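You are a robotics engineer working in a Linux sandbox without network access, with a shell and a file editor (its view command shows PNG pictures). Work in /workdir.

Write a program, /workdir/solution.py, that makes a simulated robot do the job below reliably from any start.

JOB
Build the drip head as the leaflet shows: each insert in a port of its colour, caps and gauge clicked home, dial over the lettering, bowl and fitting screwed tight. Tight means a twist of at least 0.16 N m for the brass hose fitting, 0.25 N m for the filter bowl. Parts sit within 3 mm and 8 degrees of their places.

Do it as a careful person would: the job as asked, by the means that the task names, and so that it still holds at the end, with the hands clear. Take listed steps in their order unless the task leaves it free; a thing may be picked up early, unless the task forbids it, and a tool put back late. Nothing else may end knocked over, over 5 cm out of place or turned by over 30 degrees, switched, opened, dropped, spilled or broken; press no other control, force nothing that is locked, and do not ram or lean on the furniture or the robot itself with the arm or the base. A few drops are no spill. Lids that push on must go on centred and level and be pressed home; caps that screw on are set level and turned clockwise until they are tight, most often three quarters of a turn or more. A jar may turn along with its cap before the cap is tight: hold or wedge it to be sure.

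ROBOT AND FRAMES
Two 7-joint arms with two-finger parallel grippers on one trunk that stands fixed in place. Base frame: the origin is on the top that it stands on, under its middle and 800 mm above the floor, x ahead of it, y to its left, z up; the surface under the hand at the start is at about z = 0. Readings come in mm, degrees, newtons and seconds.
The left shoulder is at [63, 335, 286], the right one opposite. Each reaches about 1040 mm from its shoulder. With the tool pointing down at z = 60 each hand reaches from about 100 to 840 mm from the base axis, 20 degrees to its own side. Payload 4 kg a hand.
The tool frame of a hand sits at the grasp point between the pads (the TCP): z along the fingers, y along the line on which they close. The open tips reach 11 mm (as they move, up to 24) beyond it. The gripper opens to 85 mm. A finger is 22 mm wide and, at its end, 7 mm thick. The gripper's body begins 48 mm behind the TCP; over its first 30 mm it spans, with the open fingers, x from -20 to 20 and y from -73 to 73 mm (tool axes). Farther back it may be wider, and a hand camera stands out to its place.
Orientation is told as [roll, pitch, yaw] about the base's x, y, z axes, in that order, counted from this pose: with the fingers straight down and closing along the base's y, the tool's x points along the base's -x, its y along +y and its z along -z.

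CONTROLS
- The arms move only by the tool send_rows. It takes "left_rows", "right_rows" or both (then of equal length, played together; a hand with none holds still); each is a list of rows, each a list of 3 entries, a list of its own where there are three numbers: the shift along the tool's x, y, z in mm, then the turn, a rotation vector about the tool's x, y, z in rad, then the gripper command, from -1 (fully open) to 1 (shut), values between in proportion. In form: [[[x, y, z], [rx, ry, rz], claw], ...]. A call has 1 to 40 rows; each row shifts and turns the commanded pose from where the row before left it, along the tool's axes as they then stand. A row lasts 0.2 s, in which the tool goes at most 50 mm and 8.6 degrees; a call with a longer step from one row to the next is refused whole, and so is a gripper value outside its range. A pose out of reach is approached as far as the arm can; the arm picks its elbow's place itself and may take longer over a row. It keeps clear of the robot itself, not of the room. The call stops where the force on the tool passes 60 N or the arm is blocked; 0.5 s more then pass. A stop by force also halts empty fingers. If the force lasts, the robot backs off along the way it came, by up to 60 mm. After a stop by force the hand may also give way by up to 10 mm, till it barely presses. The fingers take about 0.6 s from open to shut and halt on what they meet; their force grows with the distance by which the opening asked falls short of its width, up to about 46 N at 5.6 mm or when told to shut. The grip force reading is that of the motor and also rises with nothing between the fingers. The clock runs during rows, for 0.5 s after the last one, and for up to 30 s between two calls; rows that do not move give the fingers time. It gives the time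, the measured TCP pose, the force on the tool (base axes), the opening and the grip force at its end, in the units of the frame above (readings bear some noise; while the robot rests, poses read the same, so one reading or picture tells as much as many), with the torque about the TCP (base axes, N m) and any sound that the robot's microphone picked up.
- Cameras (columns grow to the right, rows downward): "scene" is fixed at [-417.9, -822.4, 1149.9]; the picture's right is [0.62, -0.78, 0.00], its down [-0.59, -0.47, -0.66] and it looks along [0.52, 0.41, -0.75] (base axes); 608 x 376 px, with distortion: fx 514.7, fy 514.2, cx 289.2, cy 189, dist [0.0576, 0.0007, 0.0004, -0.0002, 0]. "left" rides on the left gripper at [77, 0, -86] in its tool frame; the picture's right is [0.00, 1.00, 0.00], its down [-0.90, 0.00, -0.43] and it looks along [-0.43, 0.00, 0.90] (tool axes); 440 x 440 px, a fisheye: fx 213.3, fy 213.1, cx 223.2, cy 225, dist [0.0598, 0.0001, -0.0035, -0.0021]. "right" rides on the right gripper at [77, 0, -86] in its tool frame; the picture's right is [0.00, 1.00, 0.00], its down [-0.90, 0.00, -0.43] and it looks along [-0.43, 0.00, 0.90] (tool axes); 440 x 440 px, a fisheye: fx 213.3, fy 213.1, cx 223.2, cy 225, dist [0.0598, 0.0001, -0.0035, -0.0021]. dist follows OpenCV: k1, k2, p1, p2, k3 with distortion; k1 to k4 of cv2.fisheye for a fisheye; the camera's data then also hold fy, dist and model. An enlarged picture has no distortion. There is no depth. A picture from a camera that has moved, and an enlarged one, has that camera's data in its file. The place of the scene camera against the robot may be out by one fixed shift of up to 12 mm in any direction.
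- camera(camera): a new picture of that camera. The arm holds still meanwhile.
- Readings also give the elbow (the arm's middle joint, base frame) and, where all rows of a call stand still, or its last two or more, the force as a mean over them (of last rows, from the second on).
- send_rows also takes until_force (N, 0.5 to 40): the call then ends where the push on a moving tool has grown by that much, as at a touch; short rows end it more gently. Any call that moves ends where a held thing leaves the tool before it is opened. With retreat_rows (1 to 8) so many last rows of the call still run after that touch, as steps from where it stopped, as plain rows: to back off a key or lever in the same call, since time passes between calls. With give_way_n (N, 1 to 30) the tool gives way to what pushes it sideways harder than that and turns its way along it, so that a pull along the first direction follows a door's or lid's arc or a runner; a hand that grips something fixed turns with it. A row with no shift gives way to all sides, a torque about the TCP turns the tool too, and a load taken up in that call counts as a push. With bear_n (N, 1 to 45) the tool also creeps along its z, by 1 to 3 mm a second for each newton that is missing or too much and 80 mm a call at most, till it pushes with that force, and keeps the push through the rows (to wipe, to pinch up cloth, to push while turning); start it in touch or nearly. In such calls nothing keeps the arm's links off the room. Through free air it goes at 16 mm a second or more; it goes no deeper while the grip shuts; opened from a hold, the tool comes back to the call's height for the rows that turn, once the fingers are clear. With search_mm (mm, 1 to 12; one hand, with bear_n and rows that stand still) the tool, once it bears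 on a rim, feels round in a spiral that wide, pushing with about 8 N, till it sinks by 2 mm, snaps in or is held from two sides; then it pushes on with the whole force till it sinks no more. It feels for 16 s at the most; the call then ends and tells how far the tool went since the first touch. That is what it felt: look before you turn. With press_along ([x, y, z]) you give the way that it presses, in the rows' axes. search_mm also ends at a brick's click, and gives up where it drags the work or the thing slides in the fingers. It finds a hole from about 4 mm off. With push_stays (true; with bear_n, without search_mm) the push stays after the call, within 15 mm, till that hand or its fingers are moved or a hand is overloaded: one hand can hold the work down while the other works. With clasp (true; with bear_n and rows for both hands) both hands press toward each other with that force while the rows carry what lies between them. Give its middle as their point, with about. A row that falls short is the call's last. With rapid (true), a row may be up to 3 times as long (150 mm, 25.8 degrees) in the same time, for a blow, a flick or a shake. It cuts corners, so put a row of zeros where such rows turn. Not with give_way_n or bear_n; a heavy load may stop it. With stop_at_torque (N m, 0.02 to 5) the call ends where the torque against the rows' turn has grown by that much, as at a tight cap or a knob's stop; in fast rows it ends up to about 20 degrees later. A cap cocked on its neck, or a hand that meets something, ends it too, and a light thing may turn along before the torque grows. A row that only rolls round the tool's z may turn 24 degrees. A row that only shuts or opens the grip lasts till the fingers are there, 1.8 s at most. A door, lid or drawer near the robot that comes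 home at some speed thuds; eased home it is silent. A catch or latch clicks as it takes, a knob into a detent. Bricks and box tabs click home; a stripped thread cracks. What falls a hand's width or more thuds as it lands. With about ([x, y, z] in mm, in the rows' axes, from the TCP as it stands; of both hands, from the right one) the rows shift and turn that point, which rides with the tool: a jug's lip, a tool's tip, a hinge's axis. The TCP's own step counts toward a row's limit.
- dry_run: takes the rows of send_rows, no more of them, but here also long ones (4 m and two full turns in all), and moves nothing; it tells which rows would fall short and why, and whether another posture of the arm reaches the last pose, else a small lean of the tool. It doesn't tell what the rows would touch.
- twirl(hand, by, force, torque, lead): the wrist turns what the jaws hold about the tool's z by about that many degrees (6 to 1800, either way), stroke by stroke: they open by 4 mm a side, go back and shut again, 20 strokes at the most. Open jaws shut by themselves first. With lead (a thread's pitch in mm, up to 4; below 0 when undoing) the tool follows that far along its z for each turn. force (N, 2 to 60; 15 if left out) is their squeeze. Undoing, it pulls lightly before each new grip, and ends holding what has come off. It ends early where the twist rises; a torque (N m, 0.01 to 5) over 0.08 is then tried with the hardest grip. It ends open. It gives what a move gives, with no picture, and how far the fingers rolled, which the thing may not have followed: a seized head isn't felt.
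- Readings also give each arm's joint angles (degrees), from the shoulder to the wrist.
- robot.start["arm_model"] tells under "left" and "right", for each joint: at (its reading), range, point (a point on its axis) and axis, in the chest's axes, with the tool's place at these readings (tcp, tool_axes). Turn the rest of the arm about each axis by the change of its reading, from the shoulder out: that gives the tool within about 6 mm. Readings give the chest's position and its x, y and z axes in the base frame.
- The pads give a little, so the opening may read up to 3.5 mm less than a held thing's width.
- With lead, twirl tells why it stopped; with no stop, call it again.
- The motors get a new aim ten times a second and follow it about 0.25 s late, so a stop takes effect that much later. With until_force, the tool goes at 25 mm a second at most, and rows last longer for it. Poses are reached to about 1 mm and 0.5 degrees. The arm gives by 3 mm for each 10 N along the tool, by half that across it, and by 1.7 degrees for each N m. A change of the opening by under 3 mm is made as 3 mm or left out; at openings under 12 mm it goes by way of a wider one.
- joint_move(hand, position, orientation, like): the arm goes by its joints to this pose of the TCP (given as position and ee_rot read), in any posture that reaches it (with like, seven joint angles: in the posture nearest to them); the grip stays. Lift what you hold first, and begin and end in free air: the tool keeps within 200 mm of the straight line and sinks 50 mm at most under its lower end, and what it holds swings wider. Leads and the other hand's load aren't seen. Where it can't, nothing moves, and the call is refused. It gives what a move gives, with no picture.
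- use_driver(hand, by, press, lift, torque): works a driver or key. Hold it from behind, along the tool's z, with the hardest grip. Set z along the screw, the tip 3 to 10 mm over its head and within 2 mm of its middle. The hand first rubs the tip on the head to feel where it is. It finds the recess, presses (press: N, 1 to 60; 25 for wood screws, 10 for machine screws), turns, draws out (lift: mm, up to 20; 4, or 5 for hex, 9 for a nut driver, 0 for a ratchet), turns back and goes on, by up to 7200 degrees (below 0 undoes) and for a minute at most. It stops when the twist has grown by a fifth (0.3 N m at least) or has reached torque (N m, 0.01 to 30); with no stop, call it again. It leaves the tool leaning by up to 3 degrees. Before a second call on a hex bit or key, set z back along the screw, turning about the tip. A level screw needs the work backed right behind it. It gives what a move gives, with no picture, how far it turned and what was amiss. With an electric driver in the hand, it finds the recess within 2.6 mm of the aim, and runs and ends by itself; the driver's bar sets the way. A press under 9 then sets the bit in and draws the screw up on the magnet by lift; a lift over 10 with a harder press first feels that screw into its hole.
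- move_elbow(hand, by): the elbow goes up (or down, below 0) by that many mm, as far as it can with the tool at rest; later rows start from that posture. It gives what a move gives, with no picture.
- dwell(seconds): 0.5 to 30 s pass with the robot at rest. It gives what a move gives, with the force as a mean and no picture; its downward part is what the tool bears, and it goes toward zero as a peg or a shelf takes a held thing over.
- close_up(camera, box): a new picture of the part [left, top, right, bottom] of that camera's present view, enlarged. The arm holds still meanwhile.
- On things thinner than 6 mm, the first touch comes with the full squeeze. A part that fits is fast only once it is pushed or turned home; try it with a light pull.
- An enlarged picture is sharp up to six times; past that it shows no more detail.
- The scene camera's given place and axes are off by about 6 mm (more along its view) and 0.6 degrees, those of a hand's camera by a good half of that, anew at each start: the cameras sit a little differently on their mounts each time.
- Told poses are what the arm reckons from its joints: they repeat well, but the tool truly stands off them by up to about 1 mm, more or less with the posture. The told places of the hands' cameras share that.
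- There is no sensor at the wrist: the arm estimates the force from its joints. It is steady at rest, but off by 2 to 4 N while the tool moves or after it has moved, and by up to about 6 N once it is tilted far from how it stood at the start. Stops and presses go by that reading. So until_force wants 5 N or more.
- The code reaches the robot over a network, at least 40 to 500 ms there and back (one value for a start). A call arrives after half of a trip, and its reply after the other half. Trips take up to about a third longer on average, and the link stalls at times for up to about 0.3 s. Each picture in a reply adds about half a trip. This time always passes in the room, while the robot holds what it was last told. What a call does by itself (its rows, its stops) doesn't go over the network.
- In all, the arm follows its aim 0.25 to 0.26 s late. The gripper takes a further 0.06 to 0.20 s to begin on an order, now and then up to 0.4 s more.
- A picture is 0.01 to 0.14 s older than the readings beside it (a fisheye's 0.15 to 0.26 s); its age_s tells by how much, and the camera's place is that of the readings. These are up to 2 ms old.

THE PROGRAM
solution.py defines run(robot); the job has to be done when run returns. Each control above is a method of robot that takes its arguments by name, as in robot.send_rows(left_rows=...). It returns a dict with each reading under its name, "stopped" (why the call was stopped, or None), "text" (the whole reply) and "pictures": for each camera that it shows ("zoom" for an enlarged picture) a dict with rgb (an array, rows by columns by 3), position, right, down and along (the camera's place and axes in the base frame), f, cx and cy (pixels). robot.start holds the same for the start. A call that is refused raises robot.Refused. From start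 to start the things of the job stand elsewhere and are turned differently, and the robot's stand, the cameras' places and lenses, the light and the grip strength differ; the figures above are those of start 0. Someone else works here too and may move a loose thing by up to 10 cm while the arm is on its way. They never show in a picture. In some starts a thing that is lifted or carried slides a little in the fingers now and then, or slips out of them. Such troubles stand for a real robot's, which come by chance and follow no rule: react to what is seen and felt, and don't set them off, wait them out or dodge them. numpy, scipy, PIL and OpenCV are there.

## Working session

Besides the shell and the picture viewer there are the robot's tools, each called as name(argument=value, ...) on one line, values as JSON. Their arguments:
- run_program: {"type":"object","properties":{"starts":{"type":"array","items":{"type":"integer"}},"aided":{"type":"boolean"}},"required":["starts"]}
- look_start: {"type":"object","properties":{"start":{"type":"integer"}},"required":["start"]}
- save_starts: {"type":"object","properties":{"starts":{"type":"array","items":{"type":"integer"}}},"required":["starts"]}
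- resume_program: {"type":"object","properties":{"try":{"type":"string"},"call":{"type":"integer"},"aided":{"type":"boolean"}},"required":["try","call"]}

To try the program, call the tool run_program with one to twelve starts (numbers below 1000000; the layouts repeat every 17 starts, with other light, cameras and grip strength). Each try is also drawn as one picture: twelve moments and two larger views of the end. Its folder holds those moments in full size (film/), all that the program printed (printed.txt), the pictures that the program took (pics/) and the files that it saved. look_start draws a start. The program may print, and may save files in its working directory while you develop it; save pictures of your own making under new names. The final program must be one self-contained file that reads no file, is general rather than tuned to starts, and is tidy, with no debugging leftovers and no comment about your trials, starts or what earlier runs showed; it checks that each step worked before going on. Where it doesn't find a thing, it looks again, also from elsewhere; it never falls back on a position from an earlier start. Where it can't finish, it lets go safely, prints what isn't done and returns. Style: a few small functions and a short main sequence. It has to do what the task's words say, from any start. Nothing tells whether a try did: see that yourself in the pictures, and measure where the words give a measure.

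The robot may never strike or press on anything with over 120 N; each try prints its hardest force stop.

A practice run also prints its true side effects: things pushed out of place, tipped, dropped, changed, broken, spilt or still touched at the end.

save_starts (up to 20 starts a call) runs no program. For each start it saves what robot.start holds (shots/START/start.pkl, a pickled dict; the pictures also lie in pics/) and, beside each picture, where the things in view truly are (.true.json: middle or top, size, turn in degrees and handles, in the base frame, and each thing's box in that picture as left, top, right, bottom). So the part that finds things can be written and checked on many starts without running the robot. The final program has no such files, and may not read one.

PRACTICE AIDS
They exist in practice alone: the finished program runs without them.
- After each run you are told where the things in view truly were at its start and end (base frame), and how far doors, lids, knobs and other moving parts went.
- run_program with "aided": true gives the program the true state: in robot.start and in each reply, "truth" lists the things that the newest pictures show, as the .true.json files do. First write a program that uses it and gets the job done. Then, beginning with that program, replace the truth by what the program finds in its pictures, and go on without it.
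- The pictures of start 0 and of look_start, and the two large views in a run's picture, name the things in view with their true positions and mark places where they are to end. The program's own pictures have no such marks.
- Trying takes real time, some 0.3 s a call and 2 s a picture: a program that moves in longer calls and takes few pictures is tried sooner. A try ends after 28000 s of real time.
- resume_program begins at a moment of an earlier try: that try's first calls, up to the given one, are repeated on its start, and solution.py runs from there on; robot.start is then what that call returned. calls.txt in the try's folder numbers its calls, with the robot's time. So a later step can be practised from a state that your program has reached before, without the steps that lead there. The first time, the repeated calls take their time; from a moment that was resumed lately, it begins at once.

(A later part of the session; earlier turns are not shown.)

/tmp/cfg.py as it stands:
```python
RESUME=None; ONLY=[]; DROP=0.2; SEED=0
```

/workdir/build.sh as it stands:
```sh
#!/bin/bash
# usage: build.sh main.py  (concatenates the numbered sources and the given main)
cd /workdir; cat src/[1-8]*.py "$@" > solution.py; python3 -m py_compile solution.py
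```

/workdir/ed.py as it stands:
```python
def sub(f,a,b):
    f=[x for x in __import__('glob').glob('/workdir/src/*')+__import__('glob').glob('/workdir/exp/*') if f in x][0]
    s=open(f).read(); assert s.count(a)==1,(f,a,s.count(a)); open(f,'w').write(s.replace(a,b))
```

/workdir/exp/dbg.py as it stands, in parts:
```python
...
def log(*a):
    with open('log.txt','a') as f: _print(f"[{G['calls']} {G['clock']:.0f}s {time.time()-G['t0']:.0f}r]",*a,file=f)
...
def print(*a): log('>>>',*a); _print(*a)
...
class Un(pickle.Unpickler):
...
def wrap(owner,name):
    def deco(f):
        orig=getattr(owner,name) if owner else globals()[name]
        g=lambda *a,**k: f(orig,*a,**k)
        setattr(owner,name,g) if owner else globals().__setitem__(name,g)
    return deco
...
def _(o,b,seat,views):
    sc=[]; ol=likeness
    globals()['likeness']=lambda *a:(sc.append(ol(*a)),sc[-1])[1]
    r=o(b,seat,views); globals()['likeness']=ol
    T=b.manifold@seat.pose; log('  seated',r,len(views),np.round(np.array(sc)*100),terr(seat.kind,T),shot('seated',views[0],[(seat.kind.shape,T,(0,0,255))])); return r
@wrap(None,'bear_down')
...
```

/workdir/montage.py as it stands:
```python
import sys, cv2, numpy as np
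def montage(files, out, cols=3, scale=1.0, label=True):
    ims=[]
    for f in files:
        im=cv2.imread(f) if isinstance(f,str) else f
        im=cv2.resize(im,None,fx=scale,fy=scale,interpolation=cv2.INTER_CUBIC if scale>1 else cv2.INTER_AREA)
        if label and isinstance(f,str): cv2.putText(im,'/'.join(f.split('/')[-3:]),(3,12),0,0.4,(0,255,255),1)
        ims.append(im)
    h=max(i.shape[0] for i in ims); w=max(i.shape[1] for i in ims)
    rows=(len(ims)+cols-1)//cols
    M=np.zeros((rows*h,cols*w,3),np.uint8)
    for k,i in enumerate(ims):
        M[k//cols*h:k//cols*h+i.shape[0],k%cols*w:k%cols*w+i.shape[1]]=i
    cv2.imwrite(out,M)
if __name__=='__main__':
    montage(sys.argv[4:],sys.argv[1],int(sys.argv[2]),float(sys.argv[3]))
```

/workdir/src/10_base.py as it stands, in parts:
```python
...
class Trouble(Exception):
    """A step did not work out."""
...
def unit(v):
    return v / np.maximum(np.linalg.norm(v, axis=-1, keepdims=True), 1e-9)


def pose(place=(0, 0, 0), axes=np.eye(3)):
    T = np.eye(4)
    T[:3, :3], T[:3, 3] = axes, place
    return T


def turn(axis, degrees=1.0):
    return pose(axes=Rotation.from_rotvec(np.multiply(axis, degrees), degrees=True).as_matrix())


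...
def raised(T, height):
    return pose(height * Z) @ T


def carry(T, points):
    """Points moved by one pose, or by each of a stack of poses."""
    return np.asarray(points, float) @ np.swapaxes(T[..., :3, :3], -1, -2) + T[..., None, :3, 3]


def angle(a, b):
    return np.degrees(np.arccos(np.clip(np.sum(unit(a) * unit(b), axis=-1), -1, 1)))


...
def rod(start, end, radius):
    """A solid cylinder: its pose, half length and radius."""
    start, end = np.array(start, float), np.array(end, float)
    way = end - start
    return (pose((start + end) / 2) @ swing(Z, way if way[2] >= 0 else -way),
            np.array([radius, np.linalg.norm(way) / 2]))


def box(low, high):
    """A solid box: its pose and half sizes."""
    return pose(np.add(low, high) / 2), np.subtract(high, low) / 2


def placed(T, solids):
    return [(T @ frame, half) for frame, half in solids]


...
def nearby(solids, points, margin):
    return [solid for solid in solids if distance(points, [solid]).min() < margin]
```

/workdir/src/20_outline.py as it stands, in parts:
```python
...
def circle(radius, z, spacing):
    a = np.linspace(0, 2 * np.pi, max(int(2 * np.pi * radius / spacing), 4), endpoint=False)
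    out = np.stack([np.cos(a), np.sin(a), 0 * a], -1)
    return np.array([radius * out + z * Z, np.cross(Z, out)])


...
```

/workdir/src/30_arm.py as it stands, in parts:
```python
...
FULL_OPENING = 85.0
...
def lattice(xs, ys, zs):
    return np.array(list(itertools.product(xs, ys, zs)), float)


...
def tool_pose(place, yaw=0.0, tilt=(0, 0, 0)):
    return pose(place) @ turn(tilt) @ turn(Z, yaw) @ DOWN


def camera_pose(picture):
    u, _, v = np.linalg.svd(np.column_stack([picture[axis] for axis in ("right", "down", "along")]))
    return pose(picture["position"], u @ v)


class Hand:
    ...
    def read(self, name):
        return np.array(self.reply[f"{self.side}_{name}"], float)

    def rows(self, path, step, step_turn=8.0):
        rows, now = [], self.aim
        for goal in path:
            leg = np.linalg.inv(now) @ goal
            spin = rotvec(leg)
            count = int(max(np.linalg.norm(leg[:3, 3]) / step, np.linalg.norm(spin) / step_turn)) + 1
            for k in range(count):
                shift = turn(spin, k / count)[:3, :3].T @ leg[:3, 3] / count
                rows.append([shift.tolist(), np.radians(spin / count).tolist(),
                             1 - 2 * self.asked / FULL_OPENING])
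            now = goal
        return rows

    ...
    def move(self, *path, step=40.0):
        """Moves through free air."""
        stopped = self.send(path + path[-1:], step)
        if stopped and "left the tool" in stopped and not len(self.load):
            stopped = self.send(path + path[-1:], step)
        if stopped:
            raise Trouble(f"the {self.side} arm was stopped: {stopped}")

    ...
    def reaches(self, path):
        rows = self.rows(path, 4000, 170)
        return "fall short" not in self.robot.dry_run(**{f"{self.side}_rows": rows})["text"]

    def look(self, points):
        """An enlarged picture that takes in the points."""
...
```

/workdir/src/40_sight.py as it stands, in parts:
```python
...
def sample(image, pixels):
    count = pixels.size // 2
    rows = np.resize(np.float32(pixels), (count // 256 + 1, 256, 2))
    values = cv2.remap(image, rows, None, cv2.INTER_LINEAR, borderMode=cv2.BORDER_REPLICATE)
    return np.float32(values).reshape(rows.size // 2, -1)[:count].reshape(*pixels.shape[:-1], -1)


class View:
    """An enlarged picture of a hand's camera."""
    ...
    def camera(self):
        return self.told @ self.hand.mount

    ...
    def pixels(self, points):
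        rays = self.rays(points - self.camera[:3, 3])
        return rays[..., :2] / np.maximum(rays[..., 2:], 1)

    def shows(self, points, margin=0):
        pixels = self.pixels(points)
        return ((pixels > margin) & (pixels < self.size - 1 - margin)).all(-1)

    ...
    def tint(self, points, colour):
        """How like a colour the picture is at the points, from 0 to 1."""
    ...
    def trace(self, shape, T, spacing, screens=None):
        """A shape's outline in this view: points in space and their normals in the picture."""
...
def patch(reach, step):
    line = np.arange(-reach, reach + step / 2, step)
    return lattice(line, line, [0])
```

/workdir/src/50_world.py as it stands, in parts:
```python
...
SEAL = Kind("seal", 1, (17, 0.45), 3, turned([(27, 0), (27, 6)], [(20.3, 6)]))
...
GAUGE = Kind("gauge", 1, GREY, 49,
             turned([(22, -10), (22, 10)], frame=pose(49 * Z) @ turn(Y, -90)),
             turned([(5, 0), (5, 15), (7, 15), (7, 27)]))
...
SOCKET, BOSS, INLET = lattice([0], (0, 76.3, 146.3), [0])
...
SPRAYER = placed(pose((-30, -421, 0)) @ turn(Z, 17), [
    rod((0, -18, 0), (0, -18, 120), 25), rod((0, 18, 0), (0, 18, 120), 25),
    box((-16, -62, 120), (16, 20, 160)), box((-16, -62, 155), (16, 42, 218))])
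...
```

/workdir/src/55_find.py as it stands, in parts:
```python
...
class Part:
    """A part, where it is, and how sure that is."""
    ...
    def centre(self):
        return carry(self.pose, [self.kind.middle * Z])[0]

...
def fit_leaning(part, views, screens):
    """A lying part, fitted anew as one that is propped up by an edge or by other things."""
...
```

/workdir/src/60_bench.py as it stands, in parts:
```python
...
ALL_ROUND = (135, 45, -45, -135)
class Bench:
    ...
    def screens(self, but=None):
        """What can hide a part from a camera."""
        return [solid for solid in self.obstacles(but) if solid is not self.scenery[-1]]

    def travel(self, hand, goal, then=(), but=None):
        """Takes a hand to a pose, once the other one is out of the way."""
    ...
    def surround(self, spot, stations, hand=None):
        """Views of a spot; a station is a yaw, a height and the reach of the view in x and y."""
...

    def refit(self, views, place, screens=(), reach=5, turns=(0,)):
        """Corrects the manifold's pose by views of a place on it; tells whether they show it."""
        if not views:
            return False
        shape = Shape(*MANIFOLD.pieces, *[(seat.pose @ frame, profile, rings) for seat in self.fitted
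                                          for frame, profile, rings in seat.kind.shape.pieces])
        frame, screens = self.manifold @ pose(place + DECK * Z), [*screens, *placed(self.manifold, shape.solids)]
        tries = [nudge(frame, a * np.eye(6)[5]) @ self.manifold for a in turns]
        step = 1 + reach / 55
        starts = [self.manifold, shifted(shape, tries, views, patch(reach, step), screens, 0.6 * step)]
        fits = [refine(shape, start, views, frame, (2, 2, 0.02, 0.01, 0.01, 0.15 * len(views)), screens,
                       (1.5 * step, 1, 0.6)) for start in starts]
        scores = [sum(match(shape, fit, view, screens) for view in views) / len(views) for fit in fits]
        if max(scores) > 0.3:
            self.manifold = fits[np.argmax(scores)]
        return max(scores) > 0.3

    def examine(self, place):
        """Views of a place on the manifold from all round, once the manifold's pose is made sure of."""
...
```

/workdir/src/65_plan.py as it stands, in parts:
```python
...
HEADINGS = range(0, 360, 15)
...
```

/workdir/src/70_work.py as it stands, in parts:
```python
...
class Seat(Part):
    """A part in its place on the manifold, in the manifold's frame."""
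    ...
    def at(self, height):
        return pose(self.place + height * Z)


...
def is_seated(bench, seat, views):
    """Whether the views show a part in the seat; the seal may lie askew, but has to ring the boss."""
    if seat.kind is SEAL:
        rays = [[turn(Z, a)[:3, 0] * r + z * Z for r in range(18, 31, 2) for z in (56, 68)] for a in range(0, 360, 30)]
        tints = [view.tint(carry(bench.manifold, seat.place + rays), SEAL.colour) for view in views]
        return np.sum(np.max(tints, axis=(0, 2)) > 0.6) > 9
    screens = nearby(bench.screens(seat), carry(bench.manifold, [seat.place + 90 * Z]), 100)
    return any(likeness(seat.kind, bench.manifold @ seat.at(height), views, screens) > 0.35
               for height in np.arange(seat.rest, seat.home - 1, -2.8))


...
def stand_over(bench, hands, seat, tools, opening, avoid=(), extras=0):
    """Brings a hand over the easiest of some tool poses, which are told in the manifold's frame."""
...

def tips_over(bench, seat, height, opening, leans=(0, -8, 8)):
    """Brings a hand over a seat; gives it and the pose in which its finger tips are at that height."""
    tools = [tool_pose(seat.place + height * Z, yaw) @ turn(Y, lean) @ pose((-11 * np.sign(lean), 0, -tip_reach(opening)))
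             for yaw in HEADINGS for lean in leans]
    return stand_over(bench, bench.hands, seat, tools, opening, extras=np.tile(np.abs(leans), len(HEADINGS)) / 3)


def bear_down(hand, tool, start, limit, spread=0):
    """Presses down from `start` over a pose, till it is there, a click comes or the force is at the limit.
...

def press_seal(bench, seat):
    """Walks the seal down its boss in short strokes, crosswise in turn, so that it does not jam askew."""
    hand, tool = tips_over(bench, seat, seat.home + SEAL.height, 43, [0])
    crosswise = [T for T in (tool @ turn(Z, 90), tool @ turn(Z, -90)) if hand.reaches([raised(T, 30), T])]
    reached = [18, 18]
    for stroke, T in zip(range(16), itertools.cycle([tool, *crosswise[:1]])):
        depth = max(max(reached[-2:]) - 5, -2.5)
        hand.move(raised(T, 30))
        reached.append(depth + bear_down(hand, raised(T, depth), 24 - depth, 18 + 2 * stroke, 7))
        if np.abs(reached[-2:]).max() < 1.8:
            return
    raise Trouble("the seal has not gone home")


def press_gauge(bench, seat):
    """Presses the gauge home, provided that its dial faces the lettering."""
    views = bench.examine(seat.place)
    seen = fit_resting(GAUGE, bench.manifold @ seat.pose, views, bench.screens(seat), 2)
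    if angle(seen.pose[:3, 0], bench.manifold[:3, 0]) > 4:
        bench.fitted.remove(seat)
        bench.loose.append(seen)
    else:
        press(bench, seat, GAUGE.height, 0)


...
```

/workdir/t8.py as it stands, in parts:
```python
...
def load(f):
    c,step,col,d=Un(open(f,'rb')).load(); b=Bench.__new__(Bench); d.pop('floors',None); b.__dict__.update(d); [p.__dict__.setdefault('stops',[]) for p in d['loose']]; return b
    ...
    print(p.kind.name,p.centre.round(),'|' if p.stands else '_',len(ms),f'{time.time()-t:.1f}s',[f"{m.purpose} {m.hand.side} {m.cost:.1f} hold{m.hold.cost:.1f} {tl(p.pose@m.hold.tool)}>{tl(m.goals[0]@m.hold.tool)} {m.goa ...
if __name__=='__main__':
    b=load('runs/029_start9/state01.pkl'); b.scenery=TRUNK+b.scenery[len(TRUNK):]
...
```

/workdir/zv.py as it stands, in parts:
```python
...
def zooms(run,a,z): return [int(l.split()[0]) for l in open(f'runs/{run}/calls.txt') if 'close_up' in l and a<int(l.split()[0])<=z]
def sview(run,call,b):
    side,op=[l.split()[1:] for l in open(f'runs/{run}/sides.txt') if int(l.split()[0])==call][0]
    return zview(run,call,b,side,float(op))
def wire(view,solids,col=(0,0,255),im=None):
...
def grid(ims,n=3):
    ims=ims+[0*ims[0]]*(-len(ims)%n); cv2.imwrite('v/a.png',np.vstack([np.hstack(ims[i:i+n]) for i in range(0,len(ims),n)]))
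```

View /workdir/v/a.png

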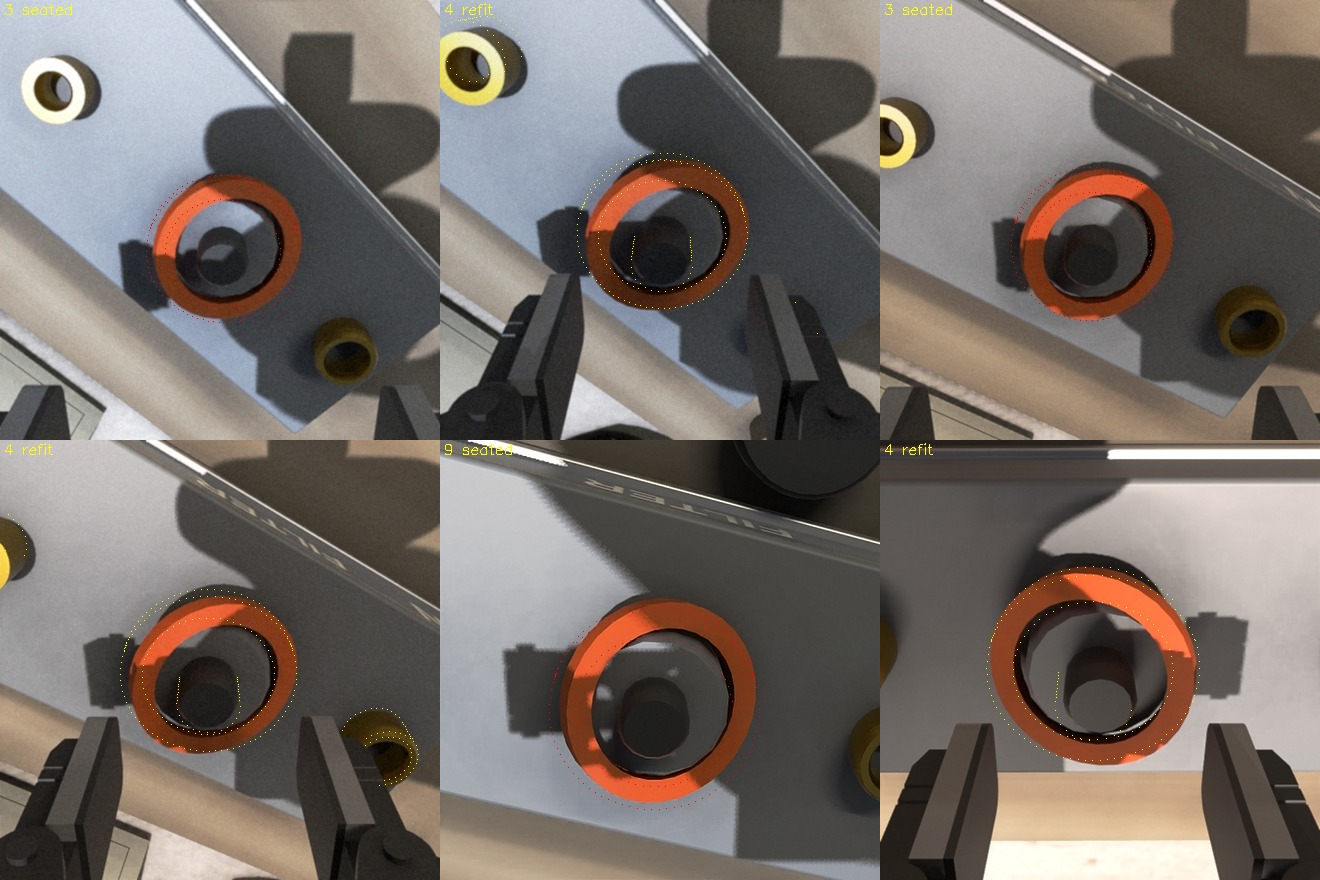

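```bash
cd /workdir; cp -r src src_038; cat offl.py; python3 - <<'E'
from ed import sub
sub('55_','''    """A lying part, fitted anew as one that is propped up by an edge or by other things."""
    kind, frame = part.kind, pose(part.centre) @ turn(Z, np.degrees(np.arctan2(*part.pose[1::-1, 2])))
    tilts = lattice((-16, 0, 16) if kind is GAUGE else [0], range(-30, 31, 10), (-14, 0, 14))
''','''    """A lying part, fitted anew as one that is propped up by an edge or by other things."""
    kind, frame = part.kind, pose(part.centre) @ turn(Z, np.degrees(np.arctan2(*part.pose[1::-1, 2])))
    tilts = lattice((-16, 0, 16) if kind is GAUGE else [0], range(-30, 31, 10), (-14, 0, 14))
    if kind is SEAL:
        tilts = patch(42, 12)
''')
E
cat > t17.py <<'E'
from zv import *
import time
run,st=sys.argv[1],sys.argv[2]; b=load(f'runs/{run}/{st}.pkl'); calls=zooms(run,int(sys.argv[3]),int(sys.argv[4])); print(calls)
views=[sview(run,c,b) for c in calls]
b.fitted=[s for s in b.fitted if s.kind is not SEAL]
print(b.refit(views,BOSS),carry(b.manifold,[BOSS]))
seat=Seat(SEAL,BOSS); t=time.time()
off=np.array([float(x) for x in sys.argv[5:8]] or [0,0,0])
p=fit_leaning(Part(SEAL,pose(off)@b.manifold@seat.at(52)),views,nearby(b.screens(),carry(b.manifold,[BOSS+60*Z]),100))
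print(time.time()-t,p.score,p.centre,angle(p.pose[:3,2],Z),p.pose[:3,2])
ims=[]
for v in views:
    im=wire(v,[])
    for u in v.pixels(v.trace(SEAL.shape,p.pose,2.0,[])[0]): cv2.circle(im,tuple(map(int,u.round())),0,(0,255,0),-1)
    ims.append(im)
grid(ims,2)
E
./build.sh; ls runs/038_start11/*.pkl | head -4; python3 t17.py 038_start3 state04 396 409;  python3 t17.py 038_start3 state04 511 527; python3 t17.py 038_start3 state04 628 641; python3 t17.py 038_start11 state00 120 134 0 25 0
```

```text
import pickle,glob,sys,numpy as np,cv2,types
from montage import montage
def lib():
    g={}
    exec(compile(''.join(open(f).read() for f in sorted(glob.glob('/workdir/src/[1-8]*.py'))),'lib','exec'),g)
    return g
def data(s):
    return pickle.load(open(sorted(glob.glob(f'/workdir/runs/*_start{s}/data.pkl'))[-1],'rb'))
class FakeHand:
    def __init__(s,side): s.side=side; s.mount=np.eye(4)
    def read(s,n): return s.opening
def views(d,View):
    H={s:FakeHand(s) for s in ('left','right')}; out=[]
    for v in d['views']:
        h=H[v['side']]; h.pose=v['pose']; h.opening=v['opening']
        w=View(v['pic'],h); w.tag=v['tag']; w.tool=v['pose']; w.truth=v['truth']; out.append(w)
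    return H,out
def draw(view,items,scale=1,img=None):
    im=cv2.resize(view.rgb[:,:,::-1].astype(np.uint8),None,fx=scale,fy=scale,interpolation=cv2.INTER_CUBIC) if img is None else img
    for shape,T,col in items:
        p,n=view.trace(shape,T,2.0/scale,[])
        for u in view.pixels(p): cv2.circle(im,(int(round((u[0]+.5)*scale-.5)),int(round((u[1]+.5)*scale-.5))),0,col,-1)
    return im
def calibrated(s,View):
    d=data(s); H,V=views(d,View)
    if 'mounts' in d: m,M=d['mounts'],d['M']
    else: m,M=pickle.load(open('/workdir/calib.pkl','rb'))[s]
    for k in H: H[k].mount=m[k]
    return d,H,[v for v in V if v.tag=='survey'],M
_lib=lib
def lib():
    g=_lib(); g['KINDS']=[g[k] for k in 'SEAL STRAINER SCREEN FITTING BOWL CAP GAUGE'.split()]+list(g['INSERTS'].values()); return g
runs/038_start11/miss0147.pkl
runs/038_start11/miss1297.pkl
runs/038_start11/miss1362.pkl
runs/038_start11/miss1480.pkl
[400, 403, 406, 409]
True [[ 2.92686892e+02 -8.27556306e+01 -1.14812304e-02]]
1.0979795455932617 0.8808272688080757 [294.06670855 -82.4026669   63.17159018] 13.910672829874823 [0.20522348 0.12521878 0.97067172]
[518, 521, 524, 527]
True [[ 2.92694171e+02 -8.27369500e+01 -1.00778068e-02]]
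1.0475835800170898 0.8822501913918834 [292.98225616 -82.93929017  63.0854019 ] 0.8714896314355834 [-0.00763236 -0.01315615  0.99988432]
[632, 635, 638, 641]
True [[ 2.92838544e+02 -8.28846555e+01 -9.90354625e-03]]
1.0681171417236328 0.8819905483670901 [292.95546957 -83.32161015  61.16910258] 1.1625817751306118 [-0.00240162 -0.02014685  0.99979415]
[125, 128, 131, 134]
True [[ 2.97192692e+02  6.51631941e+01 -3.11240407e-03]]
1.0981009006500244 0.9104080025742695 [296.98919069  85.92252412  68.56999596] 43.662436192025424 [0.00755806 0.69036691 0.72341994]
```

```bash
cd /workdir; python3 - <<'E'
from ed import sub
sub('70_','''    """Whether the views show a part in the seat; the seal may lie askew, but has to ring the boss."""
    if seat.kind is SEAL:
        rays = [[turn(Z, a)[:3, 0] * r + z * Z for r in range(18, 31, 2) for z in (56, 68)] for a in range(0, 360, 30)]
        tints = [view.tint(carry(bench.manifold, seat.place + rays), SEAL.colour) for view in views]
        return np.sum(np.max(tints, axis=(0, 2)) > 0.6) > 9
    screens = nearby(bench.screens(seat), carry(bench.manifold, [seat.place + 90 * Z]), 100)
''','''    """Whether the views show a part in the seat. The seal may lie askew on its boss; its pose is noted."""
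    screens = nearby(bench.screens(seat), carry(bench.manifold, [seat.place + 90 * Z]), 100)
    if seat.kind is SEAL:
        seen = fit_leaning(Part(SEAL, bench.manifold @ seat.at(54)), views, screens)
        seat.pose = np.linalg.inv(bench.manifold) @ seen.pose
        return seen.score > 0.4 and np.linalg.norm((seat.centre - seat.place)[:2]) < 9
''')
sub('70_','''def tips_over(bench, seat, height, opening, leans=(0, -8, 8)):''','''def tips_over(bench, seat, height, opening, leans=(0, -8, 8), yaws=HEADINGS):''')
sub('70_','''             for yaw in HEADINGS for lean in leans]
    return stand_over(bench, bench.hands, seat, tools, opening, extras=np.tile(np.abs(leans), len(HEADINGS)) / 3)''','''             for yaw in yaws for lean in leans]
    return stand_over(bench, bench.hands, seat, tools, opening, extras=np.tile(np.abs(leans), len(yaws)) / 3)''')
s=open('src/70_work.py').read(); a=s.index('def press_seal'); z=s.index('def press_gauge')
s=s[:a]+'''def level_seal(bench, seat):
    """Presses the high side of a seal that lies askew down and outward."""
    high = unit(seat.pose[:3, 2] * (-1, -1, 0))
    crest = ((carry(seat.pose, circle(SEAL.radius, SEAL.height, 3)[0]) - seat.place) @ high).max()
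    opening, yaw = min(2 * crest - 8, 45), np.degrees(np.arctan2(high[1], high[0]))
    hand, tool = tips_over(bench, seat, seat.centre[2] + 3, opening, [0], yaw + np.array([80, 90, 100, -80, -90, -100]))
    bear_down(hand, tool, 16, 28, 45 - opening)


def sink_seal(bench, seat):
    """Walks the seal down its boss in short strokes, crosswise in turn, so that it stays level."""
    hand, tool = tips_over(bench, seat, seat.home + SEAL.height, 45, [0])
    crosswise = [T for T in (tool @ turn(Z, 90), tool @ turn(Z, -90)) if hand.reaches([raised(T, 30), T])]
    for depth in np.arange(seat.pose[2, 3] - seat.home - 4, -6, -4):
        for T in (tool, *crosswise[:1]):
            hand.move(raised(T, 30))
            bear_down(hand, raised(T, depth), 12, 26)


def press_seal(bench, seat):
    """Presses the seal till it is seen to lie flat round the foot of its boss."""
    for _ in range(8):
        bench.fitted.remove(seat)
        if not is_seated(bench, seat, bench.examine(seat.place)):
            raise Trouble("the seal has left its boss")
        bench.fitted.append(seat)
        tilt = angle(seat.pose[:3, 2], Z)
        if tilt < 4 and seat.pose[2, 3] < seat.home + 1.5:
            return
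        (level_seal if tilt > 7 else sink_seal)(bench, seat)
    raise Trouble("the seal does not go home")


'''+s[z:]
open('src/70_work.py','w').write(s)
sub('30_','''    def rows(self, path, step, step_turn=8.0):''','''    def rows(self, path, step, step_turn=8.0, step_down=16.0):''')
sub('30_','''            count = int(max(np.linalg.norm(leg[:3, 3]) / step, np.linalg.norm(spin) / step_turn)) + 1
''','''            count = 1 + int(max(np.linalg.norm(leg[:3, 3]) / step, np.linalg.norm(spin) / step_turn,
                                (now - goal)[2, 3] / step_down))
''')
sub('30_','self.rows(path, 4000, 170)','self.rows(path, 4000, 170, 4000)')
sub('60_','def refit(self, views, place, screens=(), reach=5, turns=(0,)):','def refit(self, views, place, screens=(), reach=5, turns=range(-2, 3)):')
sub('dbg.py','''log('  seated',r,len(views),np.round(np.array(sc)*100),''','''log('  seated',r,len(views),np.round(np.array(sc)*100),f'z{seat.pose[2,3]:.1f} a{angle(seat.pose[:3,2],Z):.0f}' if seat.kind is SEAL else '',''')
E
cat > exp/seal.py <<'E'
@wrap(None,'assemble')
def _(o,b):
    seat=b.fitted[0]; seat.examined=True; press_seal(b,seat); log('OK')
E
echo "RESUME='/workdir/runs/038_start3/state01.pkl'; ONLY=[]; DROP=0; SEED=0" > /tmp/cfg.py; ./build.sh /tmp/cfg.py exp/dbg.py exp/seal.py
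python3 - <<'E'
import json,glob
for s in range(17):
    T={}
    for f in glob.glob(f'/workdir/shots/{s}/pics/*.true.json')+glob.glob(f'/workdir/shots/{s}/*.true.json'):
        d=json.load(open(f)); d=d if isinstance(d,list) else d.get('things',d)
        for t in d: T[t['name']]=t
    print(s,[ (n,t.get('centre')) for n,t in T.items() if not any(k in n for k in ('insert','cap','strainer','screen','fitting','bowl','gauge'))])
E
```

```text
0 [('orange seal', [298.0, 145.0, 24.0])]
1 [('orange seal', [298.0, 245.0, 24.0])]
2 [('orange seal', [298.0, -55.0, 24.0])]
3 [('orange seal', [298.0, 145.0, 24.0])]
4 [('orange seal', [298.0, 145.0, 24.0])]
5 [('orange seal', [298.0, 45.0, 24.0])]
6 [('orange seal', [298.0, -55.0, 24.0])]
7 [('orange seal', [298.0, 345.0, 24.0])]
8 [('orange seal', [298.0, 45.0, 24.0])]
9 [('orange seal', [298.0, 345.0, 24.0])]
10 [('orange seal', [298.0, -55.0, 24.0])]
11 [('orange seal', [298.0, 295.0, 24.0])]
12 [('orange seal', [298.0, 45.0, 24.0])]
13 [('orange seal', [298.0, 145.0, 24.0])]
14 [('orange seal', [298.0, 195.0, 24.0])]
15 [('orange seal', [298.0, 45.0, 24.0])]
16 [('orange seal', [298.0, -55.0, 24.0])]
```

resume_program(try="038_start3", call=218, aided=true)

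```text
start 3: the program ran to its end; ended at 533 s after 107 calls; force stops 0; side effects: none; picture: runs/039_start3/film.png
truly, at the start (base frame, mm): red flow insert middle [365.0, -389.0, 27.0], turned -118.0 degrees; green flow insert middle [283.0, -378.0, 27.0], turned 28.0 degrees; blue flow insert middle [332.0, -402.0, 27.0], turned 69.0 degrees; blue flow insert middle [131.0, -394.0, 14.0], turned 2.0 degrees; red flow insert middle [381.0, -444.0, 27.0], turned -59.0 degrees; green flow insert middle [385.0, -521.0, 14.0], turned 133.0 degrees; inlet strainer middle [125.0, 24.0, 14.0], turned -50.0 degrees; orange seal middle [298.0, 145.0, 24.0], turned -90.0 degrees; filter screen middle [205.0, 94.0, 38.0], turned -46.0 degrees; barbed cap middle [229.0, -372.0, 27.0], turned 14.0 degrees; barbed cap middle [205.0, -243.0, 37.0], turned -90.0 degrees; barbed cap middle [283.0, -417.0, 27.0], turned 179.0 degrees; barbed cap middle [178.0, -564.0, 14.0], turned 152.0 degrees; barbed cap middle [128.0, -457.0, 14.0], turned 33.0 degrees; barbed cap middle [261.0, -483.0, 27.0], turned -114.0 degrees; brass hose fitting middle [246.0, 232.0, 17.0], turned 22.0 degrees
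truly, at the end (base frame, mm): red flow insert middle [365.0, -389.0, 27.0], turned -118.0 degrees; green flow insert middle [283.0, -378.0, 27.0], turned 28.0 degrees; blue flow insert middle [332.0, -402.0, 27.0], turned 69.0 degrees; blue flow insert middle [131.0, -394.0, 14.0], turned 2.0 degrees; red flow insert middle [381.0, -444.0, 27.0], turned -59.0 degrees; green flow insert middle [385.0, -521.0, 14.0], turned 133.0 degrees; inlet strainer middle [125.0, 24.0, 14.0], turned -50.0 degrees; orange seal middle [293.0, -84.0, 52.0], turned -38.0 degrees; filter screen middle [205.0, 94.0, 38.0], turned -46.0 degrees; barbed cap middle [229.0, -369.0, 27.0], turned 101.0 degrees; barbed cap middle [205.0, -243.0, 37.0], turned -90.0 degrees; barbed cap middle [283.0, -415.0, 27.0], turned 92.0 degrees; barbed cap middle [178.0, -564.0, 14.0], turned 152.0 degrees; barbed cap middle [128.0, -457.0, 14.0], turned 33.0 degrees; barbed cap middle [262.0, -485.0, 27.0], turned -54.0 degrees; brass hose fitting middle [246.0, 232.0, 17.0], turned 22.0 degrees
```

```bash
cd /workdir; cat runs/039_start3/log.txt | cut -c1-200 | sed -E 's/ [0-9]+s [0-9]+r\]/]/; s/  +/ /g'
```

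```text
[231] refit True [31. 32. 11. 34. 55. 66. 58. 50.] by [-4.2 0.7] at [292.9 -83.3] yaw 2.25 #1
[231] seated True 4 [92.] z60.0 a26 err [-0.1 -0.1 -0.3] tilt 25 #2
[234] refit True [87. 87.] by [0.1 0.1] at [293. -83.2] yaw 2.26 #3
[234] over seal left t0y115 dry 0
[244] ! None stopped in row 2 (left hand): the held thing left the tool; the commanded pose is now the measured one
[245] press leftt1y115 77.0:1 76.2:9 71.8:8 71.0:14 68.3:18 63.9:11 [ 2.7 -0.7 10.7] err [ 1. -0.2 -9. ] tilt 1
[257] refit True [69. 69. 61. 58. 71. 75. 55. 52.] by [-0.1 -0. ] at [292.9 -83.2] yaw 2.14 #4
[257] seated True 4 [92.] z57.4 a1 err [ 0.5 -0.2 -0.6] tilt 1 #5
[260] refit True [83. 83.] by [-0.4 0.1] at [292.5 -83.1] yaw 2.06 #6
[260] over seal left t0y-13 dry 0
[271] press leftt0y-13 66.7:-0 64.3:5 63.0:13 57.9:10 [0.9 0.2 9.9] err [-0.5 -0.1 -3. ] tilt 0
[276] press leftt0y-103 65.7:-1 60.1:1 [-0.6 -0.2 0.6] err [-0.5 -0.1 -3. ] tilt 0
[286] press leftt0y-13 61.9:1 57.9:3 57.6:9 57.4:12 55.8:13 [-0.4 -0.3 13.3] err [-0.5 -0.1 -0. ] tilt 1
[292] press leftt0y-103 60.9:1 56.2:-1 55.9:2 [ 0.5 -1.7 1.5] err [-0.5 -0.1 -0. ] tilt 1
[300] ! None stopped in row 4 (left hand): the held thing left the tool; the commanded pose is now the measured one
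[301] press leftt0y-13 57.9:-0 55.6:8 55.2:15 55.1:23 55.1:30 [-1.6 3. 29.5] err [-0.5 0.9 -0. ] tilt 0
[309] press leftt0y-103 58.3:0 55.6:3 55.4:12 55.3:22 55.1:28 [ 1.5 4.1 27.5] err [-0.5 0.9 -0. ] tilt 0
[322] refit True [83. 83. 76. 78. 83. 83. 76. 78.] by [0.2 0. ] at [292.7 -83.1] yaw 2.02 #7
[322] seated True 4 [92.] z48.4 a0 err [-0.2 0.7 -0.6] tilt 0 #8
[322] OK
[325] end
```

```bash
cd /workdir; cat > t18.py <<'E'
from zv import *
def survey_views(run,st='state00'):
    b=load(f'runs/{run}/{st}.pkl'); n=Un(open(f'runs/{run}/{st}.pkl','rb')).load()[0]
    return b,[(c,sview(run,c,b)) for c in zooms(run,0,n)]
if __name__=='__main__':
    ims=[]
    for run in sys.argv[1:]:
        b,V=survey_views(run); P=carry(b.origin,[(-30,-421,0),(-30,-421,215)])
        W=[(c,v) for c,v in V if v.shows(P).any()]
        print(run,b.origin[:2,3],[(c,v.shows(P).astype(int).tolist(),v.camera[:3,3].round().tolist()) for c,v in W])
        for c,v in W[-3:]:
            im=wire(v,placed(b.origin,SPRAYER)); cv2.putText(im,f'{run} {c}',(3,14),0,0.5,(0,255,255),1); ims.append(im)
    grid(ims,3)
E
python3 t18.py 038_start14 038_start9 038_start16
```

```text
038_start14 [ 298.94862188 -110.18884069] [(16, [1, 0], [246.0, -402.0, 410.0]), (17, [1, 0], [246.0, -402.0, 410.0]), (83, [1, 1], [317.0, -462.0, 409.0]), (84, [1, 0], [317.0, -462.0, 409.0]), (87, [1, 1], [247.0, -562.0, 409.0]), (88, [1, 1], [247.0, -562.0, 409.0])]
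038_start9 [298.05505239  40.20476628] [(17, [1, 1], [246.0, -399.0, 410.0]), (18, [1, 1], [246.0, -398.0, 410.0]), (76, [1, 1], [318.0, -308.0, 410.0]), (77, [1, 0], [318.0, -308.0, 410.0]), (80, [1, 1], [247.0, -408.0, 410.0]), (81, [1, 1], [247.0, -408.0, 410.0])]
038_start16 [ 297.80122869 -359.31139318] [(90, [1, 1], [318.0, -710.0, 418.0]), (91, [1, 0], [318.0, -710.0, 418.0]), (94, [1, 1], [248.0, -810.0, 418.0]), (95, [1, 1], [248.0, -810.0, 418.0])]
```

View /workdir/v/a.png

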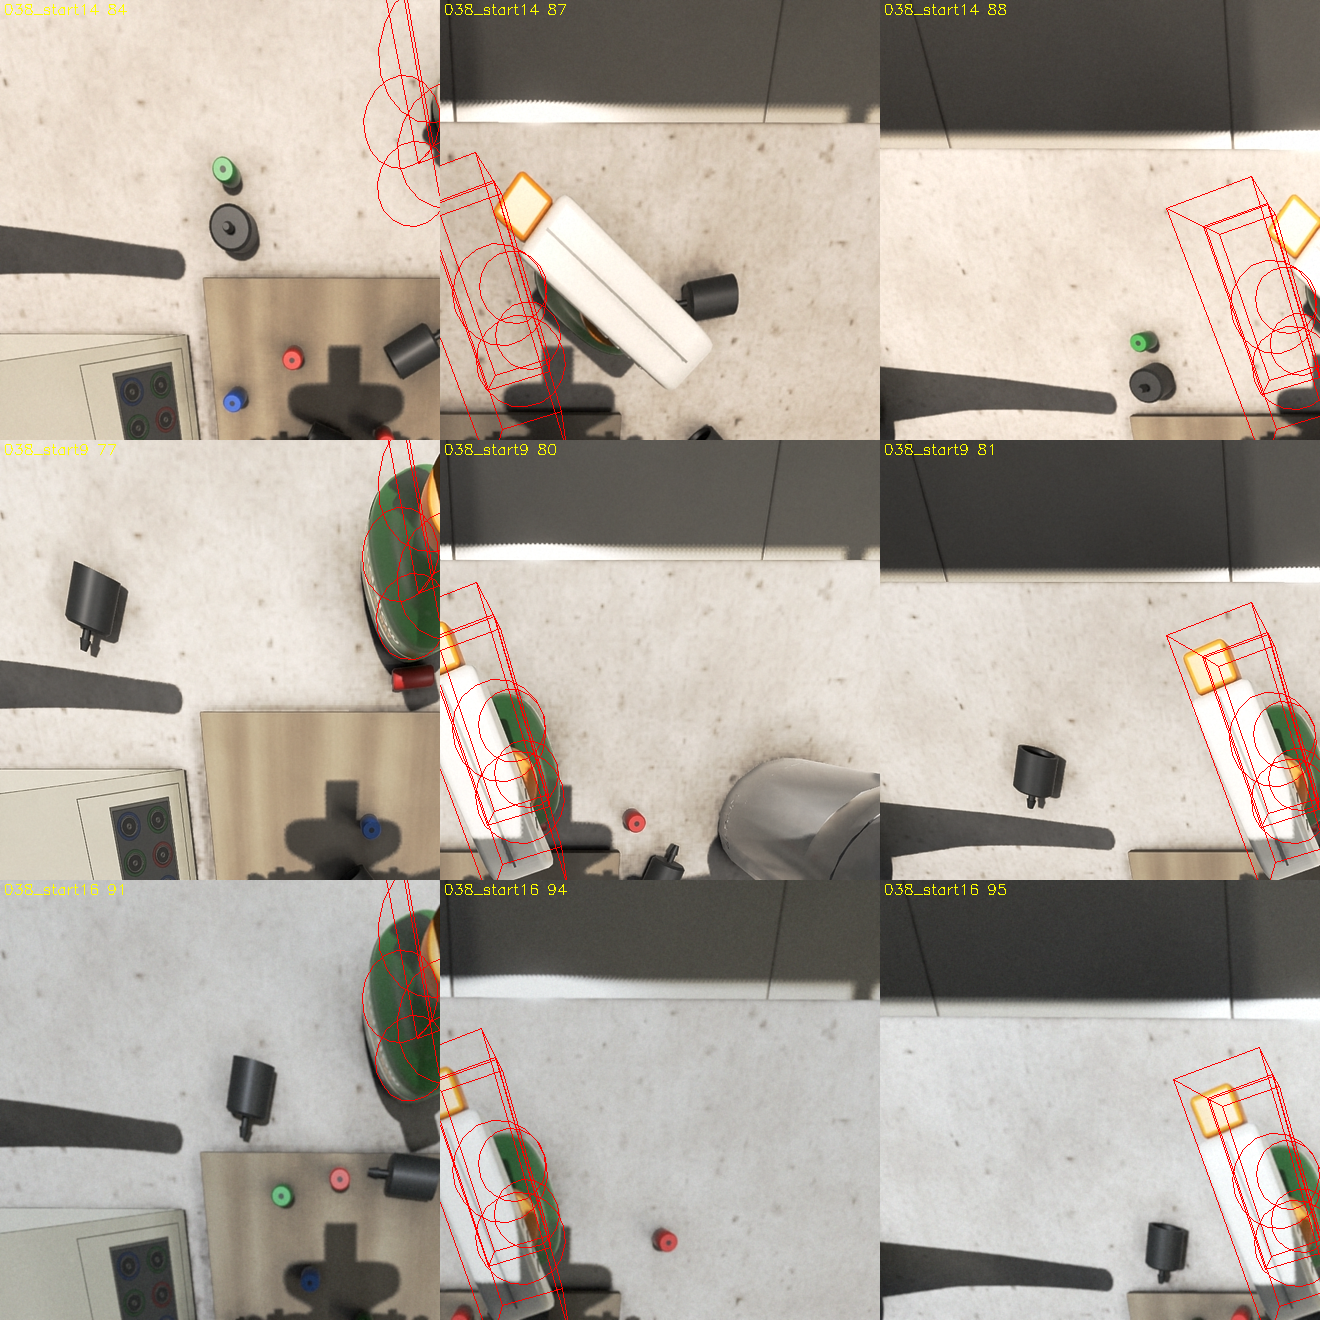

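```bash
cd /workdir; grep -a "SAVED 0" runs/038_start9/log.txt runs/038_start14/log.txt runs/038_start16/log.txt; cat > exp/mist.py <<'E'
@wrap(None,'assemble')
def _(o,b):
    h=b.hands[1]; h.asked=FULL_OPENING; c=carry(b.origin,[(-28,-425.5,0)])[0]
    for a,r,z in ((20,150,180),(65,170,200),(110,170,190),(200,130,200),(245,150,190),(290,150,180),(335,150,180)):
        p=c+r*turn(Z,a)[:3,0]+z*Z
        if b.travel(h,tool_pose(p,a+180)): h.look(c+lattice((-40,40),(-40,40),(0,225))); log('view',a)
    b.surround(c,[(yaw,330,130,130) for yaw in ALL_ROUND])
@wrap(None,'withdraw')
def _(o,b): pass
E
echo "RESUME='/workdir/runs/038_start9/state00.pkl'; ONLY=[]; DROP=0; SEED=0" > /tmp/cfg.py; ./build.sh /tmp/cfg.py exp/dbg.py exp/mist.py
```

```text
runs/038_start9/log.txt:[104 194s 486r] SAVED 0
runs/038_start14/log.txt:[107 216s 531r] SAVED 0
runs/038_start16/log.txt:[101 168s 418r] SAVED 0
```

resume_program(try="038_start9", call=104)

```text
start 9: the program ran to its end; ended at 258 s after 29 calls; force stops 0; side effects: none; picture: runs/040_start9/film.png
truly, at the start (base frame, mm): red flow insert middle [177.0, -331.0, 14.0], turned 179.0 degrees; green flow insert middle [209.0, -111.0, 27.0], turned 97.0 degrees; blue flow insert middle [372.0, -146.0, 27.0], turned 158.0 degrees; blue flow insert middle [287.0, -227.0, 27.0], turned 122.0 degrees; red flow insert middle [259.0, -327.0, 7.0], turned 96.0 degrees; green flow insert middle [227.0, -42.0, 27.0], turned 107.0 degrees; inlet strainer middle [240.0, 383.0, 27.0], turned 175.0 degrees; orange seal middle [298.0, 345.0, 24.0], turned -90.0 degrees; filter screen middle [280.0, 283.0, 38.0], turned 11.0 degrees; barbed cap middle [288.0, -169.0, 27.0], turned 39.0 degrees; barbed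 cap middle [203.0, 128.0, 27.0], turned -43.0 degrees; barbed cap middle [106.0, 215.0, 14.0], turned 149.0 degrees; barbed cap middle [148.0, -289.0, 14.0], turned -109.0 degrees; barbed cap middle [476.0, -364.0, 14.0], turned -23.0 degrees; barbed cap middle [173.0, -236.0, 15.0], turned -116.0 degrees; brass hose fitting middle [238.0, 443.0, 17.0], turned 35.0 degrees
truly, at the end (base frame, mm): red flow insert middle [177.0, -331.0, 14.0], turned 179.0 degrees; green flow insert middle [209.0, -111.0, 27.0], turned 97.0 degrees; blue flow insert middle [372.0, -146.0, 27.0], turned 158.0 degrees; blue flow insert middle [287.0, -227.0, 27.0], turned 122.0 degrees; red flow insert middle [259.0, -327.0, 7.0], turned 96.0 degrees; green flow insert middle [227.0, -42.0, 27.0], turned 107.0 degrees; inlet strainer middle [240.0, 383.0, 27.0], turned 175.0 degrees; orange seal middle [298.0, 345.0, 24.0], turned -90.0 degrees; filter screen middle [280.0, 283.0, 38.0], turned 11.0 degrees; barbed cap middle [288.0, -169.0, 27.0], turned 39.0 degrees; barbed cap middle [203.0, 128.0, 27.0], turned -43.0 degrees; barbed cap middle [106.0, 215.0, 14.0], turned 149.0 degrees; barbed cap middle [148.0, -289.0, 14.0], turned -109.0 degrees; barbed cap middle [476.0, -364.0, 14.0], turned -23.0 degrees; barbed cap middle [173.0, -236.0, 15.0], turned -116.0 degrees; brass hose fitting middle [238.0, 443.0, 17.0], turned 35.0 degrees
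```

```bash
cd /workdir; cat runs/040_start9/log.txt; tail -3 runs/040_start9/calls.txt; ls runs/040_start9/pics | grep -c zoom.png; cat > t19.py <<'E'
from zv import *
b=load('runs/038_start9/state00.pkl'); run='040_start9'
fs=sorted(glob.glob(f'runs/{run}/pics/*_zoom.png'),key=lambda f:int(f.split('/')[-1][:-9]))
n=len(open(f'runs/{run}/sides.txt').readlines()); V=[]
h=b.hands[1]
for f in fs[-n:]:
    pic=json.load(open(f[:-4]+'.json')); pic['rgb']=cv2.imread(f)[:,:,::-1].copy(); h.pose=camera_pose(pic)@np.linalg.inv(h.eye); V.append(View(pic,h))
F=b.origin@pose((-28,-425.5,0))@turn(Z,20)
if __name__=='__main__':
    for v in V: print(carry(np.linalg.inv(F),[v.camera[:3,3]]).round())
    S=[rod((0,-18,0),(0,-18,120),25),rod((0,18,0),(0,18,120),25),box((-14,-42,190),(14,42,224))]
    grid([wire(v,placed(F,S)) for v in V[:6]],3)
E
python3 t19.py
```

```text
[109 205s 159r] view 65
[112 209s 163r] view 110
[116 220s 172r] view 245
[119 224s 175r] view 290
[119 224s 175r]     outlet [ 403.4 -448.5  180. ] [-30.   0.]
[133 257s 202r] end
131 252.2 s dry_run
132 257.1 s send_rows
133 257.4 s close_up
9
[[173. 172. 282.]]
[[  1. 244. 272.]]
[[-161. -159.  271.]]
[[  -2. -226.  262.]]
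[[-11.  73. 411.]]
[[ 73.  10. 412.]]
[[ 10. -75. 412.]]
[[-75. -12. 411.]]
```

View /workdir/v/a.png

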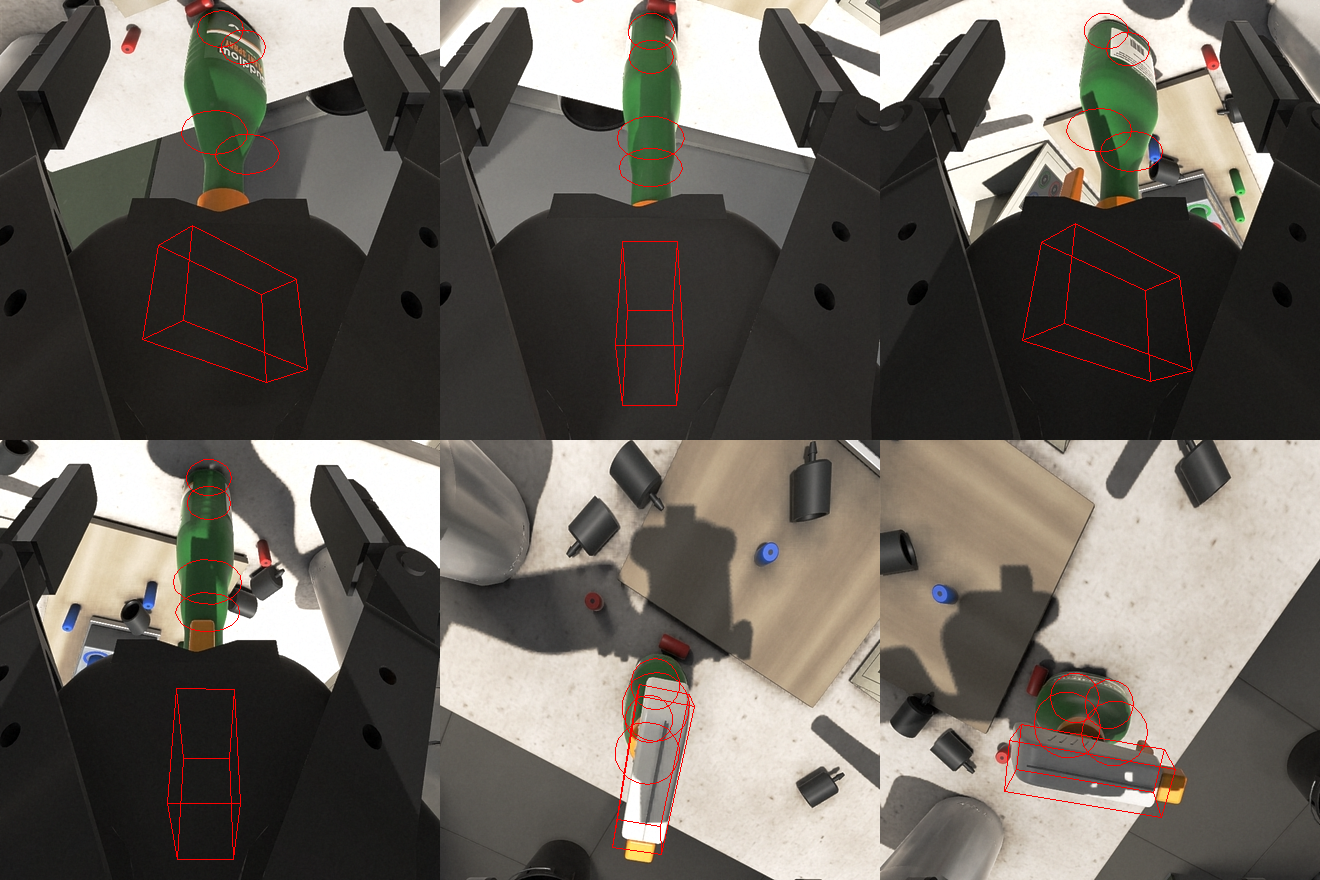

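```bash
cd /workdir; cat > t20.py <<'E'
from t19 import *
def rect(v,plane,val,r1,r2,s=2):
    a,c=np.meshgrid(np.arange(*r1,1/s),np.arange(*r2,1/s)[::-1]); k=0*a+val
    P=np.stack({'x':(k,a,c),'y':(a,k,c),'z':(a,c,k)}[plane],-1)
    im=sample(np.round(v.tone**2-4),v.pixels(carry(F,P)))[:,:,::-1].astype(np.uint8).copy()
    for t in range(-400,400,20):
        if r1[0]<t<r1[1]: cv2.line(im,(int((t-r1[0])*s),0),(int((t-r1[0])*s),9999),(255,128,0) if t else (0,0,255),1)
        if r2[0]<t<r2[1]: cv2.line(im,(0,int((r2[1]-t)*s)),(9999,int((r2[1]-t)*s)),(255,128,0) if t else (0,0,255),1)
    return im
ims=[rect(V[1],'y',0,(-50,50),(-10,230)),rect(V[3],'y',0,(-50,50),(-10,230)),rect(V[5],'x',0,(-70,70),(-10,230)),rect(V[7],'x',0,(-70,70),(-10,230)),rect(V[0],'x',0,(-70,70),(-10,230))]
top=[rect(v,'z',222,(-50,50),(-80,60)) for v in V[4:8]]+[rect(V[4],'z',60,(-55,55),(-80,60)),rect(V[6],'z',60,(-55,55),(-80,60))]
a=np.hstack(ims); t=np.hstack(top); cv2.imwrite('v/a.png',np.vstack([a,t]))
E
python3 t20.py
```

```text
(no output)
```

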